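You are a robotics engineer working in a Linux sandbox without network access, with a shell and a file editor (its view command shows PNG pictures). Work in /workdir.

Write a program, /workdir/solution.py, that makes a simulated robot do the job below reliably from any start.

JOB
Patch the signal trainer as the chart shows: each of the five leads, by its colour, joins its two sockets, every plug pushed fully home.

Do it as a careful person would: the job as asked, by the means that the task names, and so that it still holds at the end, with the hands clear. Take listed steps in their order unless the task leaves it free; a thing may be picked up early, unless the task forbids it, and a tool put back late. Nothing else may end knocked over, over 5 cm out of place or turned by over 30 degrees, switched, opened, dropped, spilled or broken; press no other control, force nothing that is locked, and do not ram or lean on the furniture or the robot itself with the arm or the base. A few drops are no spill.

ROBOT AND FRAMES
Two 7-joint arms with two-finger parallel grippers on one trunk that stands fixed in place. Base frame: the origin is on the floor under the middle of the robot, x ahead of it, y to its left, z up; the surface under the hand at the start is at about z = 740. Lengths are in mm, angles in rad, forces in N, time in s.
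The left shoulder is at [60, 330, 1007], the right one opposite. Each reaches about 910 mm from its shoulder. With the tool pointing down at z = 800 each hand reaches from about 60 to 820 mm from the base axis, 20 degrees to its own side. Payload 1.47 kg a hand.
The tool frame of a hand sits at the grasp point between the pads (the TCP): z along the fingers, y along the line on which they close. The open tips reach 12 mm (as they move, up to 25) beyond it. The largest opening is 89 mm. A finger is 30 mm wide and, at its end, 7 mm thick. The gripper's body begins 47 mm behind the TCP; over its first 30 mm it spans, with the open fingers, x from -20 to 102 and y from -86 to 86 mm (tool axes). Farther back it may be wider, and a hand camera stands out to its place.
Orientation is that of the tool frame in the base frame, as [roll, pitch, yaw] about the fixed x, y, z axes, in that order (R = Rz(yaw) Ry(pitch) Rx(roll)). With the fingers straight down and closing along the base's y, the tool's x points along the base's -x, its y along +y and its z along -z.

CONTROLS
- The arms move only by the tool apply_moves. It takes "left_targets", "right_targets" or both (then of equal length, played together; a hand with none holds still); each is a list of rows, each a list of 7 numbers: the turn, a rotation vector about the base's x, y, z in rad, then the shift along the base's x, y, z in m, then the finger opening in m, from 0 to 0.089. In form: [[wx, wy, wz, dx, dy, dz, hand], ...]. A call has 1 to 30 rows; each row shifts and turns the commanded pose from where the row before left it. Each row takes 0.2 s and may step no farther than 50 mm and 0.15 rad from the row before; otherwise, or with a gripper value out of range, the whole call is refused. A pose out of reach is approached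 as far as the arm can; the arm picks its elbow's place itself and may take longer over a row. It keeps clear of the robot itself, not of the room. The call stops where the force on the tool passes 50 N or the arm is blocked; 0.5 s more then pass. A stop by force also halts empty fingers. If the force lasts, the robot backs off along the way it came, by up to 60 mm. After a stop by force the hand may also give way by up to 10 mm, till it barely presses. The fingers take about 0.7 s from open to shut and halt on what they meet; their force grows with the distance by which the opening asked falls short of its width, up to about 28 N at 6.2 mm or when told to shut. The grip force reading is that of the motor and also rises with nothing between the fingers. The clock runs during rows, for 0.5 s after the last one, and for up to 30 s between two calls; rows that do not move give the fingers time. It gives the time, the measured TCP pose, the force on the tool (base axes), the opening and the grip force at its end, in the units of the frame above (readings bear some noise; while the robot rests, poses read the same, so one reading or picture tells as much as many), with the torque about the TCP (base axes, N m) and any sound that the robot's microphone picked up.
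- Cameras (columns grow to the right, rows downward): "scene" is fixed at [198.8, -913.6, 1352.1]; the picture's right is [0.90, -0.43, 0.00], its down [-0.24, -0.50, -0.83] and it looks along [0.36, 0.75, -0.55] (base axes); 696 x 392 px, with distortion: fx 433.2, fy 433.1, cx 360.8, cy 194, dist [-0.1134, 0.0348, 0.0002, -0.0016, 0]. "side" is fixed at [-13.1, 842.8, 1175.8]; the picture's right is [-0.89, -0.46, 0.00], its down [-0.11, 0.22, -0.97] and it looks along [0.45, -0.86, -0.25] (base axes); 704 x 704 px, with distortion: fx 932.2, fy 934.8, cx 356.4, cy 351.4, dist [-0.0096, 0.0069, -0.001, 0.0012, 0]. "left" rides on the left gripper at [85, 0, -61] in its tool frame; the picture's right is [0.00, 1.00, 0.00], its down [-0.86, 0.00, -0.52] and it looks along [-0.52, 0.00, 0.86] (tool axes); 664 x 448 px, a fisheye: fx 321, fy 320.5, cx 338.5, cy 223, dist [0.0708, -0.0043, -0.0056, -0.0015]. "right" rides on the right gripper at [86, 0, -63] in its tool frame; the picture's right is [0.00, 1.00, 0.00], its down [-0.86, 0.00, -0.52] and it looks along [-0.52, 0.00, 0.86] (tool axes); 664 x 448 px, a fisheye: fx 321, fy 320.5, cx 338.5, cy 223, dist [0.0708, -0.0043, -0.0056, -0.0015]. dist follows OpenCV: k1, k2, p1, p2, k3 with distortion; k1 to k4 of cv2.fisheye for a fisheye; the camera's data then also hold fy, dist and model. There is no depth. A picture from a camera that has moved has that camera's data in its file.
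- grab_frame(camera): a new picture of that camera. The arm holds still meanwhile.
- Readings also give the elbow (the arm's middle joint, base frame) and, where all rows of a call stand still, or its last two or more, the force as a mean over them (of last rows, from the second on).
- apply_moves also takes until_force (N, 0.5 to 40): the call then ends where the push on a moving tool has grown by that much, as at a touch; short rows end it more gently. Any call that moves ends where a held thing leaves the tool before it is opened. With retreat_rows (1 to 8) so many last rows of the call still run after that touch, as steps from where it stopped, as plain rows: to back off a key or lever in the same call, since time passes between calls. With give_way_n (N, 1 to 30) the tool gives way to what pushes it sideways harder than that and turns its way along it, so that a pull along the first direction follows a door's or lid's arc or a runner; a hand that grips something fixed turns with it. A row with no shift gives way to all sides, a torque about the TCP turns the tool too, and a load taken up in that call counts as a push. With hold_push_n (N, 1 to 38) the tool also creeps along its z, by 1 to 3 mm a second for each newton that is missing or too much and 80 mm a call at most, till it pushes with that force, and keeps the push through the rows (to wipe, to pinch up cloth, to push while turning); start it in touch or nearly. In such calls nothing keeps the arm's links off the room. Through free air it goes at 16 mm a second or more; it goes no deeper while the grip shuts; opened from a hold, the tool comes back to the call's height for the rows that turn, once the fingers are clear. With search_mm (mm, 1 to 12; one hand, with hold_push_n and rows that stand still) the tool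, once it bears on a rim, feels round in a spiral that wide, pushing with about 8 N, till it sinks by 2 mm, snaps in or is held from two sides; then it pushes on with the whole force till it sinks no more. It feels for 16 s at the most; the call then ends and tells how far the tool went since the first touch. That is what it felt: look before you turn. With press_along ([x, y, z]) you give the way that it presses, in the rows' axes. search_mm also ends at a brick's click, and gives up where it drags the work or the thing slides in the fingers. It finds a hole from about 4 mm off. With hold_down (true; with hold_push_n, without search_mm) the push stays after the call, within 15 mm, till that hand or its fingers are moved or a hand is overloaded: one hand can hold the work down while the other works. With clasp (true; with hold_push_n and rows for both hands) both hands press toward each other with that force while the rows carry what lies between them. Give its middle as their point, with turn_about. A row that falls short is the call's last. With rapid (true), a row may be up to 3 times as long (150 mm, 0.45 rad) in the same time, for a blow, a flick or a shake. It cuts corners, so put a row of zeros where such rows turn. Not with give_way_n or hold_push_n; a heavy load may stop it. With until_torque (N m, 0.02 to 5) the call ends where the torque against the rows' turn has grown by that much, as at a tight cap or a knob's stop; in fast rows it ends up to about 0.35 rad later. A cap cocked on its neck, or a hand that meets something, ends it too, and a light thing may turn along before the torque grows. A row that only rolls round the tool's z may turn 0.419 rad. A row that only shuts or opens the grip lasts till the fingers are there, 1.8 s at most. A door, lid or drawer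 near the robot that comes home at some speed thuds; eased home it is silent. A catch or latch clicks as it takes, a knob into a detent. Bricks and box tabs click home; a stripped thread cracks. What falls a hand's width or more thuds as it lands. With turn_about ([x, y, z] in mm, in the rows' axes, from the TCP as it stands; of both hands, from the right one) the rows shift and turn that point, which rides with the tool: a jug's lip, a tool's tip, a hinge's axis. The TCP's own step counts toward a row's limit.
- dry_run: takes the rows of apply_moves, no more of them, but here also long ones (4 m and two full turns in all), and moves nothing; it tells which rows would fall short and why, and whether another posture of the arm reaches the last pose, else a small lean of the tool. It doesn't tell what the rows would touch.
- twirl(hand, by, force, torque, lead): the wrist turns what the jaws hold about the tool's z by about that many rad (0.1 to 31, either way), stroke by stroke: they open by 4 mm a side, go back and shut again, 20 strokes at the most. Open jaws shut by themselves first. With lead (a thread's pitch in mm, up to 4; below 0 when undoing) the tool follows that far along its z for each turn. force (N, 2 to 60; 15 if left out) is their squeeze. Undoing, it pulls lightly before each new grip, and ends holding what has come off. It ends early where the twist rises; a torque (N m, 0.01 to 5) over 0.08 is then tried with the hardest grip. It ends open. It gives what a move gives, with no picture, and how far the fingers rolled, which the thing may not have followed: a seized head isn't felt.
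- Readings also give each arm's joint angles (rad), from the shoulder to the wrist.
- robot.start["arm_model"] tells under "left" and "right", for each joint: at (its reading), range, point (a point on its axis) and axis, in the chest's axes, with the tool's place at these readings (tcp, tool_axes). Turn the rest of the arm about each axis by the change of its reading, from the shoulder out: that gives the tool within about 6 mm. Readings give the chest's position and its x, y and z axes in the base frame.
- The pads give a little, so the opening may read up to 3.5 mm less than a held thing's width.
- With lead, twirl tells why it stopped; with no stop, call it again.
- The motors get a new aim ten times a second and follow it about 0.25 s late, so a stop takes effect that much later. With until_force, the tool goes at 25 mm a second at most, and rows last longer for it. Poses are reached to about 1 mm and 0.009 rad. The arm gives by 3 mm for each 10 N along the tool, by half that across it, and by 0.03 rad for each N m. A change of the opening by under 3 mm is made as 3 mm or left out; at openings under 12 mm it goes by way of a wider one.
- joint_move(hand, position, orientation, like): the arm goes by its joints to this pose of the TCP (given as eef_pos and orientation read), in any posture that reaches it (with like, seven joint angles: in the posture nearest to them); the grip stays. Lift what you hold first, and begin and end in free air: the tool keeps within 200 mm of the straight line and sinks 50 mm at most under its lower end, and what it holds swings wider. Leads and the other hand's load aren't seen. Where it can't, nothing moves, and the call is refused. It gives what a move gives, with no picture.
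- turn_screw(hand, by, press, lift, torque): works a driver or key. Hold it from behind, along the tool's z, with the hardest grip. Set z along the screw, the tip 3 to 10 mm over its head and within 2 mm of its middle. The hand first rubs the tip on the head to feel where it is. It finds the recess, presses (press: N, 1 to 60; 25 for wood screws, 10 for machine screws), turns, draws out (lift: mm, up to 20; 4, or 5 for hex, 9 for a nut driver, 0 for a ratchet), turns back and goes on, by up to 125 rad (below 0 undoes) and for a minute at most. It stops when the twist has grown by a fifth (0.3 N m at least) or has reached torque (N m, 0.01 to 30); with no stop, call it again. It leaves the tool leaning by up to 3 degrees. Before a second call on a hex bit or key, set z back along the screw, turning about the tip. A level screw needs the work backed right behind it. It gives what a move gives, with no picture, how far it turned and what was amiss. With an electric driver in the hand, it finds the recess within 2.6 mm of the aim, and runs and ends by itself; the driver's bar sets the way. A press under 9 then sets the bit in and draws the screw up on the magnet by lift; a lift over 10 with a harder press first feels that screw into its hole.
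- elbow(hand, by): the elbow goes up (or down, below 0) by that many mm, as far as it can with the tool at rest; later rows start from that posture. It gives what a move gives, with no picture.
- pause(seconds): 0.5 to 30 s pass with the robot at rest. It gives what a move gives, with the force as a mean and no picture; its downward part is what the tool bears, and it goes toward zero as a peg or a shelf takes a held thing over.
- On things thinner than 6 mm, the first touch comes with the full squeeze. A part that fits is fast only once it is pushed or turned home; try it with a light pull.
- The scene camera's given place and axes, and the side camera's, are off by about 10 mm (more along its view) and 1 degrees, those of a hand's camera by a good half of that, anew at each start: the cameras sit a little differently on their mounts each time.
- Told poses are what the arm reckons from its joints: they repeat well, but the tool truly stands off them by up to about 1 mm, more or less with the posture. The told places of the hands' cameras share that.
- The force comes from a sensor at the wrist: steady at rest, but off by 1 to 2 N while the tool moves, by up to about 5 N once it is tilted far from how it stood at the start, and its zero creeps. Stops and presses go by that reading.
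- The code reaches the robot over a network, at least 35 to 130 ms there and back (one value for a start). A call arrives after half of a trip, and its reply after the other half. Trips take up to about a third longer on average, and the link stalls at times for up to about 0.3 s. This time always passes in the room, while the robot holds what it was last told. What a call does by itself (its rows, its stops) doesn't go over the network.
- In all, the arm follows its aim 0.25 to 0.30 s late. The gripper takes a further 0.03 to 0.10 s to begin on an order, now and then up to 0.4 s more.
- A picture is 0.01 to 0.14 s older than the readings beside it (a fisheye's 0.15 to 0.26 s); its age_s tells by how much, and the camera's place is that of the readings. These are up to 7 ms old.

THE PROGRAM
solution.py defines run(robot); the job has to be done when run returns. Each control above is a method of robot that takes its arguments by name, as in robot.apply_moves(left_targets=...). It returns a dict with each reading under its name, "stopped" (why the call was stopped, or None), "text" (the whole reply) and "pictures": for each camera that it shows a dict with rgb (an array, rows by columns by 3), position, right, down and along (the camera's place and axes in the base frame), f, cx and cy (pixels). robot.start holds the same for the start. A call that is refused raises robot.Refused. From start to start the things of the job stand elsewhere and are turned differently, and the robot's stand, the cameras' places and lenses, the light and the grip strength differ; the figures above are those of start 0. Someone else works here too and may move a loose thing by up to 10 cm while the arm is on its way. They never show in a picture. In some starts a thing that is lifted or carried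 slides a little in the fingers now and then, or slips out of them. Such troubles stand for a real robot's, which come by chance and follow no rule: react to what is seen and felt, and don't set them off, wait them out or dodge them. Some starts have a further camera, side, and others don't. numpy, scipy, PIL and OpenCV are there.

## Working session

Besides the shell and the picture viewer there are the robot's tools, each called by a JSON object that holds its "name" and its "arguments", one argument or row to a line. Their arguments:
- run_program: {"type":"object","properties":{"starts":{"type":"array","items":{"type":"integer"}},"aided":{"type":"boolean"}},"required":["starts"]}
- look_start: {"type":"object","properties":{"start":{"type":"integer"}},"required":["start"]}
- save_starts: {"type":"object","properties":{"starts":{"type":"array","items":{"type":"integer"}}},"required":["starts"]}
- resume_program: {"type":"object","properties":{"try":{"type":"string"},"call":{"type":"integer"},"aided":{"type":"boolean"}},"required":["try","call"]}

Start 0 reads:
time_s: 0.0
left_eef_pos: [462.4, -15.1, 1098.0]
left_orientation: [3.141, 0.0, 3.141]
left_wrist_force: [0.0, 0.0, 0.0]
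left_ft_torque: [0.0, 0.0, 0.0]
left_grip_width: 88.8
left_grasp_force: 0.0
left_joint angles: [0.576, 0.197, 0.155, 1.426, -0.03, 1.522, -2.412]
left_elbow: [146.1, 264.2, 1283.9]
right_eef_pos: [421.9, -482.3, 1083.1]
right_orientation: [3.142, 0.0, -3.142]
right_wrist_force: [0.0, 0.0, 0.0]
right_ft_torque: [0.0, 0.0, 0.0]
right_grip_width: 88.8
right_grasp_force: 0.0
right_joint angles: [-1.138, -0.367, 0.604, 2.0, 0.208, 1.449, 2.55]
right_elbow: [60.0, -258.9, 1295.9]
chest position: [-0.1, -0.1, 1007.0]
chest axes: [[1.0, 0.0, 0.0], [0.0, 1.0, 0.0], [0.0, 0.0, 1.0]]
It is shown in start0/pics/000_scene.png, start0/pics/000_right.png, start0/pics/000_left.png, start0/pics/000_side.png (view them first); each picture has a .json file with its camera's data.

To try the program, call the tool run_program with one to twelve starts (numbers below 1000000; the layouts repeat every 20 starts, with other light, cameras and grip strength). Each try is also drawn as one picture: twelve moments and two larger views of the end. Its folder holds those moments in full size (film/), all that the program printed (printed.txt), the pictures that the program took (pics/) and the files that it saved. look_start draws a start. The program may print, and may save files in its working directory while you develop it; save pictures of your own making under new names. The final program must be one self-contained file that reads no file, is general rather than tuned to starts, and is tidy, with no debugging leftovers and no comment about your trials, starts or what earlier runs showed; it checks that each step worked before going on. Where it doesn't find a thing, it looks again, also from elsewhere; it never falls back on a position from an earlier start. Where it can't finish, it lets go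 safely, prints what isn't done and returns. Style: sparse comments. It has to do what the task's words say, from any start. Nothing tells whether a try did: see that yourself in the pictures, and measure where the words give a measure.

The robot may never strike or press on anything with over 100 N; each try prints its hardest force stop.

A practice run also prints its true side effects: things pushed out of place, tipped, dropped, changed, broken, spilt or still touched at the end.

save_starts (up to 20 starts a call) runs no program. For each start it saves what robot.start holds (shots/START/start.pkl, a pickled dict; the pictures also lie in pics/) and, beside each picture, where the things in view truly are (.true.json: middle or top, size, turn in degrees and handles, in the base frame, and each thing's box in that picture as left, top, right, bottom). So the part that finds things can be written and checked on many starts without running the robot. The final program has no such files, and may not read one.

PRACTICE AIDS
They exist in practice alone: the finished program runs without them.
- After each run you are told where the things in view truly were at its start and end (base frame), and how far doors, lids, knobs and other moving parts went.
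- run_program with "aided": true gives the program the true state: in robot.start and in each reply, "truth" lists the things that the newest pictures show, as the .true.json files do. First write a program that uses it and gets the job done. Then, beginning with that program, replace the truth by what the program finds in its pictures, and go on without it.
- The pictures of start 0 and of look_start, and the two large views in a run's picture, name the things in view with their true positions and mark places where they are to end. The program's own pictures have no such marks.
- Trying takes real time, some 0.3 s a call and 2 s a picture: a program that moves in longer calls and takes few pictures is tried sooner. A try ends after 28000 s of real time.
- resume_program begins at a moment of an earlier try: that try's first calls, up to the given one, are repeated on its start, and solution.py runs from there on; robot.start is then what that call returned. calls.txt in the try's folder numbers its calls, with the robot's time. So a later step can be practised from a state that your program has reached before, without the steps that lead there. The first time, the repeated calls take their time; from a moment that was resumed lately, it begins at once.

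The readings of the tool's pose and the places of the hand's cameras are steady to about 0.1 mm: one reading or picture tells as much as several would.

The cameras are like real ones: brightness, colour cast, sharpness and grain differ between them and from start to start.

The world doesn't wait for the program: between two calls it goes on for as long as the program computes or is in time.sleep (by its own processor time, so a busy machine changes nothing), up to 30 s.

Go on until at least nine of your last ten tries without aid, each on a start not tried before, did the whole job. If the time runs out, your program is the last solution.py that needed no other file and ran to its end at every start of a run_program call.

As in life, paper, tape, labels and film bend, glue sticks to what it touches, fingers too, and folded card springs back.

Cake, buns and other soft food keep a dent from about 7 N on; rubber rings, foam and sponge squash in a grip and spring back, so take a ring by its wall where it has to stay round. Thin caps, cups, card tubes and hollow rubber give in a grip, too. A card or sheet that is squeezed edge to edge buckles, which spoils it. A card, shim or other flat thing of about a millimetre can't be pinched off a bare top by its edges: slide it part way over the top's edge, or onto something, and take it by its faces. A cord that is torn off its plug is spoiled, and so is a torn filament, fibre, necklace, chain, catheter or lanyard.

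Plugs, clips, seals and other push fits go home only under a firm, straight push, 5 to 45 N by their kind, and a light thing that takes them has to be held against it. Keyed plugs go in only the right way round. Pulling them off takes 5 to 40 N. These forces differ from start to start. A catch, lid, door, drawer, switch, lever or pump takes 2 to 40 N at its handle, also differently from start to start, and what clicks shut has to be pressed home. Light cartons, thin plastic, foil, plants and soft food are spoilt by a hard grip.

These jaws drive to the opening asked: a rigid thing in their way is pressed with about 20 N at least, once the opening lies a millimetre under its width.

```bash
cd /workdir; ls -laR . | head -50; cat start0/pics/*.json; nproc; free -g; python3 -V; pip list 2>/dev/null
```

```text
.:
total 16
drwxr-xr-x  4 agent agent 4096 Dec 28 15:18 .
drwxr-xr-x 22 root  root  4096 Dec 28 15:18 ..
drwxr-xr-x  2 agent agent 4096 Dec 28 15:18 pics
drwxr-xr-x  3 agent agent 4096 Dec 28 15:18 start0

./pics:
total 8
drwxr-xr-x 2 agent agent 4096 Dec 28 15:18 .
drwxr-xr-x 4 agent agent 4096 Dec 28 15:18 ..

./start0:
total 12
drwxr-xr-x 3 agent agent 4096 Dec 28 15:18 .
drwxr-xr-x 4 agent agent 4096 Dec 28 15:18 ..
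drwxr-xr-x 2 agent agent 4096 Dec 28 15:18 pics

./start0/pics:
total 1952
drwxr-xr-x 2 agent agent   4096 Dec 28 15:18 .
drwxr-xr-x 3 agent agent   4096 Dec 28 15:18 ..
-rw-r--r-- 1 agent agent    269 Jan  1  1970 000_left.json
-rw-r--r-- 1 agent agent 374232 Jan  1  1970 000_left.png
-rw-r--r-- 1 agent agent    272 Jan  1  1970 000_right.json
-rw-r--r-- 1 agent agent 396007 Jan  1  1970 000_right.png
-rw-r--r-- 1 agent agent    276 Jan  1  1970 000_scene.json
-rw-r--r-- 1 agent agent 431679 Jan  1  1970 000_scene.png
-rw-r--r-- 1 agent agent    275 Jan  1  1970 000_side.json
-rw-r--r-- 1 agent agent 764801 Jan  1  1970 000_side.png
{"position": [376.7, -13.0, 1159.0], "right": [-0.0, 1.0, 0.0005], "down": [0.8559, -0.0002, 0.5172], "along": [0.5172, 0.0005, -0.8559], "f": 321.0, "cx": 338.5, "cy": 223.0, "fy": 320.5, "dist": [0.0708, -0.0043, -0.0056, -0.0015], "model": "fisheye", "age_s": 0.226}{"position": [336.1, -482.3, 1145.9], "right": [-0.0011, 1.0, 0.0003], "down": [0.8555, 0.0008, 0.5179], "along": [0.5179, 0.0008, -0.8555], "f": 321.0, "cx": 338.5, "cy": 223.0, "fy": 320.5, "dist": [0.0708, -0.0043, -0.0056, -0.0015], "model": "fisheye", "age_s": 0.221}{"position": [198.8, -913.6, 1352.1], "right": [0.9039, -0.4278, 0.0], "down": [-0.2358, -0.4983, -0.8343], "along": [0.3569, 0.7541, -0.5513], "f": 433.2, "cx": 360.8, "cy": 194.0, "fy": 433.1, "dist": [-0.1134, 0.0348, 0.0002, -0.0016, 0], "model": "radial", "age_s": 0.019}{"position": [-13.1, 842.8, 1175.8], "right": [-0.8856, -0.4644, 0.0], "down": [-0.1139, 0.2172, -0.9694], "along": [0.4502, -0.8586, -0.2453], "f": 932.2, "cx": 356.4, "cy": 351.4, "fy": 934.8, "dist": [-0.0096, 0.0069, -0.001, 0.0012, 0], "model": "radial", "age_s": 0.023}2
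               total        used        free      shared  buff/cache   available
Mem:               3           0           3           0           0           3
Swap:              0           0           0
Python 3.13.15
```

View /workdir/start0/pics/000_scene.png

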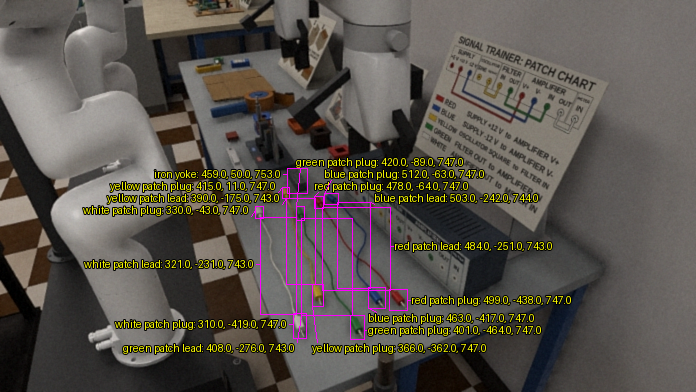

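View /workdir/start0/pics/000_right.png

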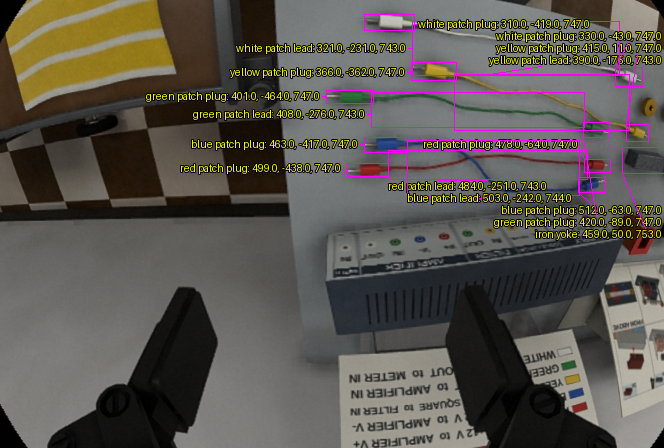

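View /workdir/start0/pics/000_left.png

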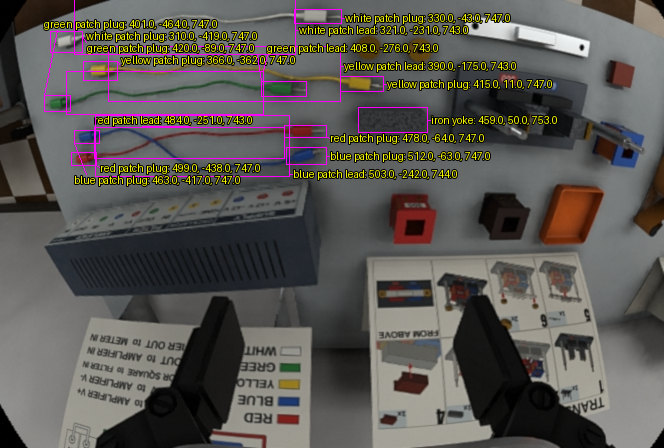

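View /workdir/start0/pics/000_side.png

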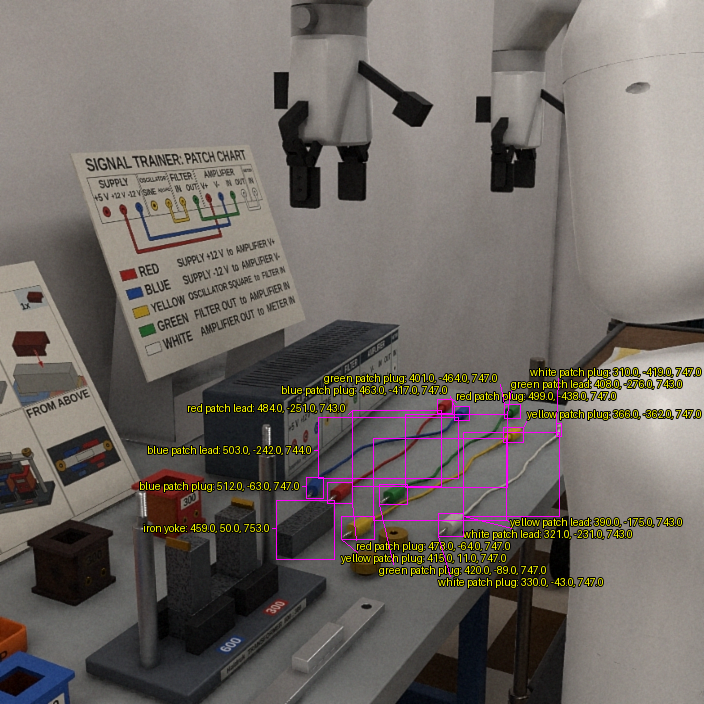

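{"name": "save_starts", "arguments": {
  "starts": [0,1,2,3,4,5,6,7,8,9,10,11,12,13,14,15,16,17,18,19]
}}

```text
shots/0: start.pkl, pics/000_scene.true.json, pics/000_right.true.json, pics/000_left.true.json, pics/000_side.true.json
shots/1: start.pkl, pics/000_scene.true.json, pics/000_right.true.json, pics/000_left.true.json, pics/000_side.true.json
shots/2: start.pkl, pics/000_scene.true.json, pics/000_right.true.json, pics/000_left.true.json, pics/000_side.true.json
shots/3: start.pkl, pics/000_scene.true.json, pics/000_right.true.json, pics/000_left.true.json, pics/000_side.true.json
shots/4: start.pkl, pics/000_scene.true.json, pics/000_right.true.json, pics/000_left.true.json, pics/000_side.true.json
shots/5: start.pkl, pics/000_scene.true.json, pics/000_right.true.json, pics/000_left.true.json, pics/000_side.true.json
shots/6: start.pkl, pics/000_scene.true.json, pics/000_right.true.json, pics/000_left.true.json, pics/000_side.true.json
shots/7: start.pkl, pics/000_scene.true.json, pics/000_right.true.json, pics/000_left.true.json, pics/000_side.true.json
shots/8: start.pkl, pics/000_scene.true.json, pics/000_right.true.json, pics/000_left.true.json, pics/000_side.true.json
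shots/9: start.pkl, pics/000_scene.true.json, pics/000_right.true.json, pics/000_left.true.json, pics/000_side.true.json
shots/10: start.pkl, pics/000_scene.true.json, pics/000_right.true.json, pics/000_left.true.json, pics/000_side.true.json
shots/11: start.pkl, pics/000_scene.true.json, pics/000_right.true.json, pics/000_left.true.json, pics/000_side.true.json
shots/12: start.pkl, pics/000_scene.true.json, pics/000_right.true.json, pics/000_left.true.json, pics/000_side.true.json
shots/13: start.pkl, pics/000_scene.true.json, pics/000_right.true.json, pics/000_left.true.json, pics/000_side.true.json
shots/14: start.pkl, pics/000_scene.true.json, pics/000_right.true.json, pics/000_left.true.json, pics/000_side.true.json
shots/15: start.pkl, pics/000_scene.true.json, pics/000_right.true.json, pics/000_left.true.json, pics/000_side.true.json
shots/16: start.pkl, pics/000_scene.true.json, pics/000_right.true.json, pics/000_left.true.json, pics/000_side.true.json
shots/17: start.pkl, pics/000_scene.true.json, pics/000_right.true.json, pics/000_left.true.json, pics/000_side.true.json
shots/18: start.pkl, pics/000_scene.true.json, pics/000_right.true.json, pics/000_left.true.json, pics/000_side.true.json
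shots/19: start.pkl, pics/000_scene.true.json, pics/000_right.true.json, pics/000_left.true.json, pics/000_side.true.json
```

```bash
cd /workdir; ls shots/0 shots/0/pics; cat shots/0/pics/000_scene.true.json; python3 -c "
import pickle
d=pickle.load(open('shots/0/start.pkl','rb'))
for k,v in d.items():
    if k=='pictures':
        for c,p in v.items(): print(c,{a:(b if a!='rgb' else b.shape) for a,b in p.items()})
    else: print(k,v)
import numpy,scipy,cv2,PIL
print(numpy.__version__,scipy.__version__,cv2.__version__,PIL.__version__)
"; python3 -c "import matplotlib" ; which gcc g++
```

```text
shots/0:
pics
start.pkl

shots/0/pics:
000_left.json
000_left.png
000_left.true.json
000_right.json
000_right.png
000_right.true.json
000_scene.json
000_scene.png
000_scene.true.json
000_side.json
000_side.png
000_side.true.json
{"time_s": 0.0, "things": [{"name": "red patch lead", "centre": [484.0, -251.0, 743.0], "corners": [[498.0, -412.0, 747.0], [498.0, -412.0, 747.0], [478.0, -90.0, 747.0], [478.0, -90.0, 747.0]], "top_z": 747.0, "box": [322, 207, 390, 290]}, {"name": "red patch plug", "centre": [478.0, -64.0, 747.0], "size": [14.0, 14.0, 56.0], "yaw": -32.0, "tilt": 90, "foot_top_z": [740.0, 754.0], "box": [314, 196, 323, 208]}, {"name": "red patch plug", "centre": [499.0, -438.0, 747.0], "size": [14.0, 14.0, 56.0], "yaw": -147.0, "tilt": 90, "foot_top_z": [740.0, 754.0], "box": [389, 289, 407, 310]}, {"name": "blue patch lead", "centre": [503.0, -242.0, 744.0], "corners": [[461.0, -391.0, 747.0], [519.0, -88.0, 747.0], [519.0, -88.0, 747.0], [461.0, -391.0, 747.0]], "top_z": 747.0, "box": [337, 202, 370, 288]}, {"name": "blue patch plug", "centre": [512.0, -63.0, 747.0], "size": [14.0, 14.0, 56.0], "yaw": -151.0, "tilt": 90, "foot_top_z": [740.0, 754.0], "box": [324,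 193, 338, 204]}, {"name": "blue patch plug", "centre": [463.0, -417.0, 747.0], "size": [14.0, 14.0, 56.0], "yaw": -122.0, "tilt": 90, "foot_top_z": [740.0, 754.0], "box": [368, 287, 385, 308]}, {"name": "yellow patch lead", "centre": [390.0, -175.0, 743.0], "corners": [[369.0, -336.0, 747.0], [411.0, -15.0, 747.0], [411.0, -15.0, 747.0], [369.0, -336.0, 747.0]], "top_z": 747.0, "box": [286, 198, 315, 284]}, {"name": "yellow patch plug", "centre": [415.0, 11.0, 747.0], "size": [14.0, 14.0, 56.0], "yaw": 4.0, "tilt": 90, "foot_top_z": [740.0, 754.0], "box": [282, 187, 289, 198]}, {"name": "yellow patch plug", "centre": [366.0, -362.0, 747.0], "size": [14.0, 14.0, 56.0], "yaw": 155.0, "tilt": 90, "foot_top_z": [740.0, 754.0], "box": [312, 284, 323, 306]}, {"name": "green patch lead", "centre": [408.0, -276.0, 743.0], "corners": [[402.0, -438.0, 747.0], [418.0, -115.0, 747.0], [418.0, -115.0, 747.0], [402.0, -438.0, 747.0]], "top_z": 747.0, "box": [301, 218, 352, 315]}, {"name": "green patch plug", "centre": [420.0, -89.0, 747.0], "size": [14.0, 14.0, 56.0], "yaw": 138.0, "tilt": 90, "foot_top_z": [740.0, 754.0], "box": [296, 206, 304, 220]}, {"name": "green patch plug", "centre": [401.0, -464.0, 747.0], "size": [14.0, 14.0, 56.0], "yaw": 33.0, "tilt": 90, "foot_top_z": [740.0, 754.0], "box": [350, 315, 364, 339]}, {"name": "white patch lead", "centre": [321.0, -231.0, 743.0], "corners": [[311.0, -393.0, 747.0], [329.0, -69.0, 747.0], [329.0, -69.0, 747.0], [311.0, -393.0, 747.0]], "top_z": 747.0, "box": [260, 217, 296, 314]}, {"name": "white patch plug", "centre": [330.0, -43.0, 747.0], "size": [14.0, 14.0, 56.0], "yaw": 2.0, "tilt": 90, "foot_top_z": [740.0, 754.0], "box": [255, 206, 263, 218]}, {"name": "white patch plug", "centre": [310.0, -419.0, 747.0], "size": [14.0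, 14.0, 56.0], "yaw": 171.0, "tilt": 90, "foot_top_z": [740.0, 754.0], "box": [293, 313, 306, 338]}, {"name": "iron yoke", "centre": [459.0, 50.0, 753.0], "size": [86.0, 26.0, 26.0], "yaw": -90.0, "tilt": 0, "foot_top_z": [740.0, 766.0], "box": [287, 168, 307, 193]}]}stopped None
text time_s: 0.0
left_eef_pos: [462.4, -15.1, 1098.0]
left_orientation: [3.141, 0.0, 3.141]
left_wrist_force: [0.0, 0.0, 0.0]
left_ft_torque: [0.0, 0.0, 0.0]
left_grip_width: 88.8
left_grasp_force: 0.0
left_joint angles: [0.576, 0.197, 0.155, 1.426, -0.03, 1.522, -2.412]
left_elbow: [146.1, 264.2, 1283.9]
right_eef_pos: [421.9, -482.3, 1083.1]
right_orientation: [3.142, 0.0, -3.142]
right_wrist_force: [0.0, 0.0, 0.0]
right_ft_torque: [0.0, 0.0, 0.0]
right_grip_width: 88.8
right_grasp_force: 0.0
right_joint angles: [-1.138, -0.367, 0.604, 2.0, 0.208, 1.449, 2.55]
right_elbow: [60.0, -258.9, 1295.9]
chest position: [-0.1, -0.1, 1007.0]
chest axes: [[1.0, 0.0, 0.0], [0.0, 1.0, 0.0], [0.0, 0.0, 1.0]]
time_s 0.0
left_eef_pos [462.4, -15.1, 1098.0]
left_orientation [3.141, 0.0, 3.141]
left_wrist_force [0.0, 0.0, 0.0]
left_ft_torque [0.0, 0.0, 0.0]
left_grip_width 88.8
left_grasp_force 0.0
left_joint angles [0.576, 0.197, 0.155, 1.426, -0.03, 1.522, -2.412]
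left_elbow [146.1, 264.2, 1283.9]
right_eef_pos [421.9, -482.3, 1083.1]
right_orientation [3.142, 0.0, -3.142]
right_wrist_force [0.0, 0.0, 0.0]
right_ft_torque [0.0, 0.0, 0.0]
right_grip_width 88.8
right_grasp_force 0.0
right_joint angles [-1.138, -0.367, 0.604, 2.0, 0.208, 1.449, 2.55]
right_elbow [60.0, -258.9, 1295.9]
chest position [-0.1, -0.1, 1007.0]
chest axes [[1.0, 0.0, 0.0], [0.0, 1.0, 0.0], [0.0, 0.0, 1.0]]
scene {'position': array([ 198.8, -913.6, 1352.1]), 'right': array([ 0.9039, -0.4278,  0.    ]), 'down': array([-0.2358, -0.4983, -0.8343]), 'along': array([ 0.3569,  0.7541, -0.5513]), 'f': 433.2, 'cx': 360.8, 'cy': 194.0, 'fy': 433.1, 'dist': array([-0.1134,  0.0348,  0.0002, -0.0016,  0.    ]), 'model': 'radial', 'age_s': 0.019, 'rgb': (392, 696, 3)}
right {'position': array([ 336.1, -482.3, 1145.9]), 'right': array([-1.1e-03,  1.0e+00,  3.0e-04]), 'down': array([8.555e-01, 8.000e-04, 5.179e-01]), 'along': array([ 5.179e-01,  8.000e-04, -8.555e-01]), 'f': 321.0, 'cx': 338.5, 'cy': 223.0, 'fy': 320.5, 'dist': array([ 0.0708, -0.0043, -0.0056, -0.0015]), 'model': 'fisheye', 'age_s': 0.221, 'rgb': (448, 664, 3)}
left {'position': array([ 376.7,  -13. , 1159. ]), 'right': array([-0.e+00,  1.e+00,  5.e-04]), 'down': array([ 8.559e-01, -2.000e-04,  5.172e-01]), 'along': array([ 5.172e-01,  5.000e-04, -8.559e-01]), 'f': 321.0, 'cx': 338.5, 'cy': 223.0, 'fy': 320.5, 'dist': array([ 0.0708, -0.0043, -0.0056, -0.0015]), 'model': 'fisheye', 'age_s': 0.226, 'rgb': (448, 664, 3)}
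side {'position': array([ -13.1,  842.8, 1175.8]), 'right': array([-0.8856, -0.4644,  0.    ]), 'down': array([-0.1139,  0.2172, -0.9694]), 'along': array([ 0.4502, -0.8586, -0.2453]), 'f': 932.2, 'cx': 356.4, 'cy': 351.4, 'fy': 934.8, 'dist': array([-0.0096,  0.0069, -0.001 ,  0.0012,  0.    ]), 'model': 'radial', 'age_s': 0.023, 'rgb': (704, 704, 3)}
arm_model {'left': {'at': [0.57509, 0.19635, 0.15586, 1.42576, -0.03037, 1.5221, -2.41239], 'range': [[-3.05433, 3.05433], [-2.02458, 2.05949], [-3.05433, 3.05433], [-0.05236, 3.15905], [-3.05433, 3.05433], [-1.65806, 3.10669], [-3.05433, 3.05433]], 'point': [[60.0, 330.0, 0.0], [60.0, 330.0, 0.0], [108.0, 298.9, 287.4], [146.2, 264.4, 277.2], [405.7, 35.6, 337.8], [405.7, 35.6, 337.8], [462.3, -15.0, 240.8]], 'axis': [[0.0, 0.0, -1.0], [0.5439, 0.8391, 0.0], [-0.1638, 0.1062, -0.9808], [0.6651, 0.7462, -0.0303], [-0.7446, 0.6657, 0.049], [0.6665, 0.7455, 0.0], [0.0003, -0.0002, 1.0]], 'slides': [False, False, False, False, False, False, False], 'tcp': [462.3, -15.0, 91.0], 'tool_axes': [[-1.0, 0.0004, 0.0003], [0.0004, 1.0, 0.0002], [-0.0003, 0.0002, -1.0]]}, 'right': {'at': [-1.13743, -0.36617, 0.60441, 2.00067, 0.20682, 1.44915, 2.55062], 'range': [[-3.05433, 3.05433], [-2.02458, 2.05949], [-3.05433, 3.05433], [-0.05236, 3.15905], [-3.05433, 3.05433], [-1.65806, 3.10669], [-3.05433, 3.05433]], 'point': [[60.0, -330.0, 0.0], [60.0, -330.0, 0.0], [16.0, -234.8, 273.6], [60.0, -258.9, 289.0], [358.9, -440.0, 322.8], [358.9, -440.0, 322.8], [422.1, -482.2, 225.8]], 'axis': [[0.0, 0.0, 1.0], [0.9076, 0.4199, 0.0], [-0.1503, 0.3249, 0.9337], [0.524, 0.8271, -0.2034], [0.8248, -0.5523, -0.1213], [0.5565, 0.8309, 0.0005], [0.0003, 0.0004, -1.0]], 'slides': [False, False, False, False, False, False, False], 'tcp': [422.1, -482.2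, 76.0], 'tool_axes': [[-1.0, -0.0008, -0.0003], [-0.0008, 1.0, 0.0004], [0.0003, 0.0004, -1.0]]}}
2.3.5 1.16.1 4.12.0 12.3.0Traceback (most recent call last):
  File "<string>", line 1, in <module>
    import matplotlib
ModuleNotFoundError: No module named 'matplotlib'
which: no gcc in (/usr/local/sbin:/usr/local/bin:/usr/sbin:/usr/bin:/sbin:/bin)
which: no g++ in (/usr/local/sbin:/usr/local/bin:/usr/sbin:/usr/bin:/sbin:/bin)
```

```bash
cd /workdir; mkdir -p dev view; cat > dev/mont.py <<'E'
import pickle,numpy as np,cv2,sys
def load(s): return pickle.load(open(f'/workdir/shots/{s}/start.pkl','rb'))
if __name__=='__main__':
    for g in range(0,20,6):
        ims=[]
        for s in range(g,min(g+6,20)):
            d=load(s); im=d['pictures']['scene']['rgb'].copy()
            im=cv2.resize(im,(696,392))
            cv2.putText(im,str(s),(5,25),0,0.8,(255,255,0),2); ims.append(im)
        while len(ims)<6: ims.append(ims[0]*0)
        m=np.vstack([np.hstack(ims[i:i+2]) for i in range(0,6,2)])
        cv2.imwrite(f'view/scene_{g}.png',m[...,::-1])
    for s in range(20):
        d=load(s); print(s,d['left_eef_pos'],d['right_eef_pos'],d['chest position'],{c:(p['rgb'].shape[:2],p['f']) for c,p in d['pictures'].items()}, d['pictures']['scene']['position'])
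E
python3 dev/mont.py
```

```text
0 [462.4, -15.1, 1098.0] [421.9, -482.3, 1083.1] [-0.1, -0.1, 1007.0] {'scene': ((392, 696), 433.2), 'right': ((448, 664), 321.0), 'left': ((448, 664), 321.0), 'side': ((704, 704), 932.2)} [ 198.8 -913.6 1352.1]
1 [387.4, -57.0, 1110.5] [390.4, -408.6, 1054.1] [-0.1, -0.0, 1006.9] {'scene': ((392, 696), 430.7), 'right': ((448, 664), 321.0), 'left': ((448, 664), 321.0), 'side': ((704, 704), 769.4)} [ 117.8  525.1 1220. ]
2 [318.8, 28.8, 1141.0] [350.9, -301.9, 1096.6] [-0.1, 0.0, 1007.0] {'scene': ((392, 696), 427.4), 'right': ((448, 664), 321.0), 'left': ((448, 664), 321.0), 'side': ((704, 704), 930.5)} [ 309.5  344.7 1498.6]
3 [390.2, -32.1, 1089.7] [429.9, -392.9, 1092.6] [-0.0, 0.1, 1007.0] {'scene': ((392, 696), 407.0), 'right': ((448, 664), 321.0), 'left': ((448, 664), 321.0), 'side': ((704, 704), 932.2)} [ 127.3 -766.9 1372.1]
4 [462.2, -18.0, 1062.8] [324.0, -465.9, 1140.9] [0.0, 0.0, 1007.0] {'scene': ((392, 696), 422.3), 'right': ((448, 664), 321.0), 'left': ((448, 664), 321.0), 'side': ((704, 704), 932.2)} [ 166.5 -142.7 1741. ]
5 [462.6, 19.0, 1115.9] [433.9, -471.4, 1060.2] [-0.1, 0.1, 1006.9] {'scene': ((392, 696), 425.8), 'right': ((448, 664), 321.0), 'left': ((448, 664), 321.0), 'side': ((704, 704), 598.0)} [ -60.2 -687.6 1381. ]
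6 [389.1, -45.1, 1088.4] [381.4, -515.1, 1079.1] [0.0, -0.1, 1006.9] {'scene': ((392, 696), 425.4), 'right': ((448, 664), 321.0), 'left': ((448, 664), 321.0), 'side': ((704, 704), 671.2)} [ 133.9  449.  1208.5]
7 [462.7, -9.8, 1092.3] [350.4, -502.7, 1061.1] [0.0, 0.1, 1007.0] {'scene': ((392, 696), 490.1), 'right': ((448, 664), 321.0), 'left': ((448, 664), 321.0), 'side': ((704, 704), 774.7)} [  116.2 -1271.8  1512.2]
8 [462.4, -22.2, 1090.6] [395.2, -443.7, 1049.7] [0.0, 0.0, 1006.9] {'scene': ((392, 696), 420.2), 'right': ((448, 664), 321.0), 'left': ((448, 664), 321.0), 'side': ((704, 704), 932.1)} [ 292.  -900.7 1476.5]
9 [391.5, -18.7, 1135.8] [403.8, -462.2, 1055.6] [0.1, 0.1, 1006.7] {'scene': ((392, 696), 490.1), 'right': ((448, 664), 321.0), 'left': ((448, 664), 321.0), 'side': ((704, 704), 667.3)} [  191.1 -1159.9  1585.8]
10 [384.7, -72.9, 1115.0] [385.7, -511.7, 1079.5] [-0.2, 0.2, 1007.0] {'scene': ((392, 696), 453.8), 'right': ((448, 664), 321.0), 'left': ((448, 664), 321.0), 'side': ((704, 704), 614.0)} [ 107.7 -882.7 1341.3]
11 [462.6, 2.1, 1043.1] [402.5, -441.3, 1093.5] [-0.1, 0.1, 1006.9] {'scene': ((392, 696), 430.5), 'right': ((448, 664), 321.0), 'left': ((448, 664), 321.0), 'side': ((704, 704), 932.2)} [  90.1 -815.2 1268.9]
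12 [316.8, -47.2, 1141.2] [447.6, -469.2, 1123.3] [0.3, -0.1, 1006.9] {'scene': ((392, 696), 461.4), 'right': ((448, 664), 321.0), 'left': ((448, 664), 321.0), 'side': ((704, 704), 581.3)} [ 285.  -893.8 1479.6]
13 [319.2, -27.1, 1141.4] [410.3, -491.7, 1081.6] [-0.0, 0.3, 1006.9] {'scene': ((392, 696), 406.3), 'right': ((448, 664), 321.0), 'left': ((448, 664), 321.0), 'side': ((704, 704), 644.6)} [ 136.2 -173.5 1704.4]
14 [387.4, -55.9, 1109.1] [397.1, -412.1, 1082.7] [0.0, 0.2, 1006.9] {'scene': ((392, 696), 431.0), 'right': ((448, 664), 321.0), 'left': ((448, 664), 321.0), 'side': ((704, 704), 817.7)} [ 191.2 -204.7 1723.7]
15 [457.9, -66.8, 1033.5] [359.1, -501.9, 1126.3] [0.1, 0.1, 1007.2] {'scene': ((392, 696), 412.4), 'right': ((448, 664), 321.0), 'left': ((448, 664), 321.0), 'side': ((704, 704), 932.2)} [ 223.5 -866.7 1417.6]
16 [387.1, -62.9, 1085.3] [396.8, -416.9, 1076.3] [0.0, -0.1, 1007.1] {'scene': ((392, 696), 407.0), 'right': ((448, 664), 321.0), 'left': ((448, 664), 321.0), 'side': ((704, 704), 896.1)} [ 221.4 -126.7 1706.6]
17 [461.9, -24.7, 1057.1] [366.1, -525.9, 1114.3] [-0.0, -0.0, 1007.0] {'scene': ((392, 696), 465.6), 'right': ((448, 664), 321.0), 'left': ((448, 664), 321.0), 'side': ((704, 704), 932.2)} [ 217.6  546.1 1060.3]
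18 [391.2, -17.4, 1106.4] [439.3, -469.1, 1094.2] [0.2, -0.1, 1006.8] {'scene': ((392, 696), 465.9), 'right': ((448, 664), 321.0), 'left': ((448, 664), 321.0), 'side': ((704, 704), 872.6)} [ 174.7  546.1 1213.7]
19 [386.2, -63.3, 1066.9] [410.4, -406.4, 1102.0] [0.0, 0.1, 1007.0] {'scene': ((392, 696), 433.1), 'right': ((448, 664), 321.0), 'left': ((448, 664), 321.0), 'side': ((704, 704), 772.7)} [ 132.7 -903.6 1278.6]
```

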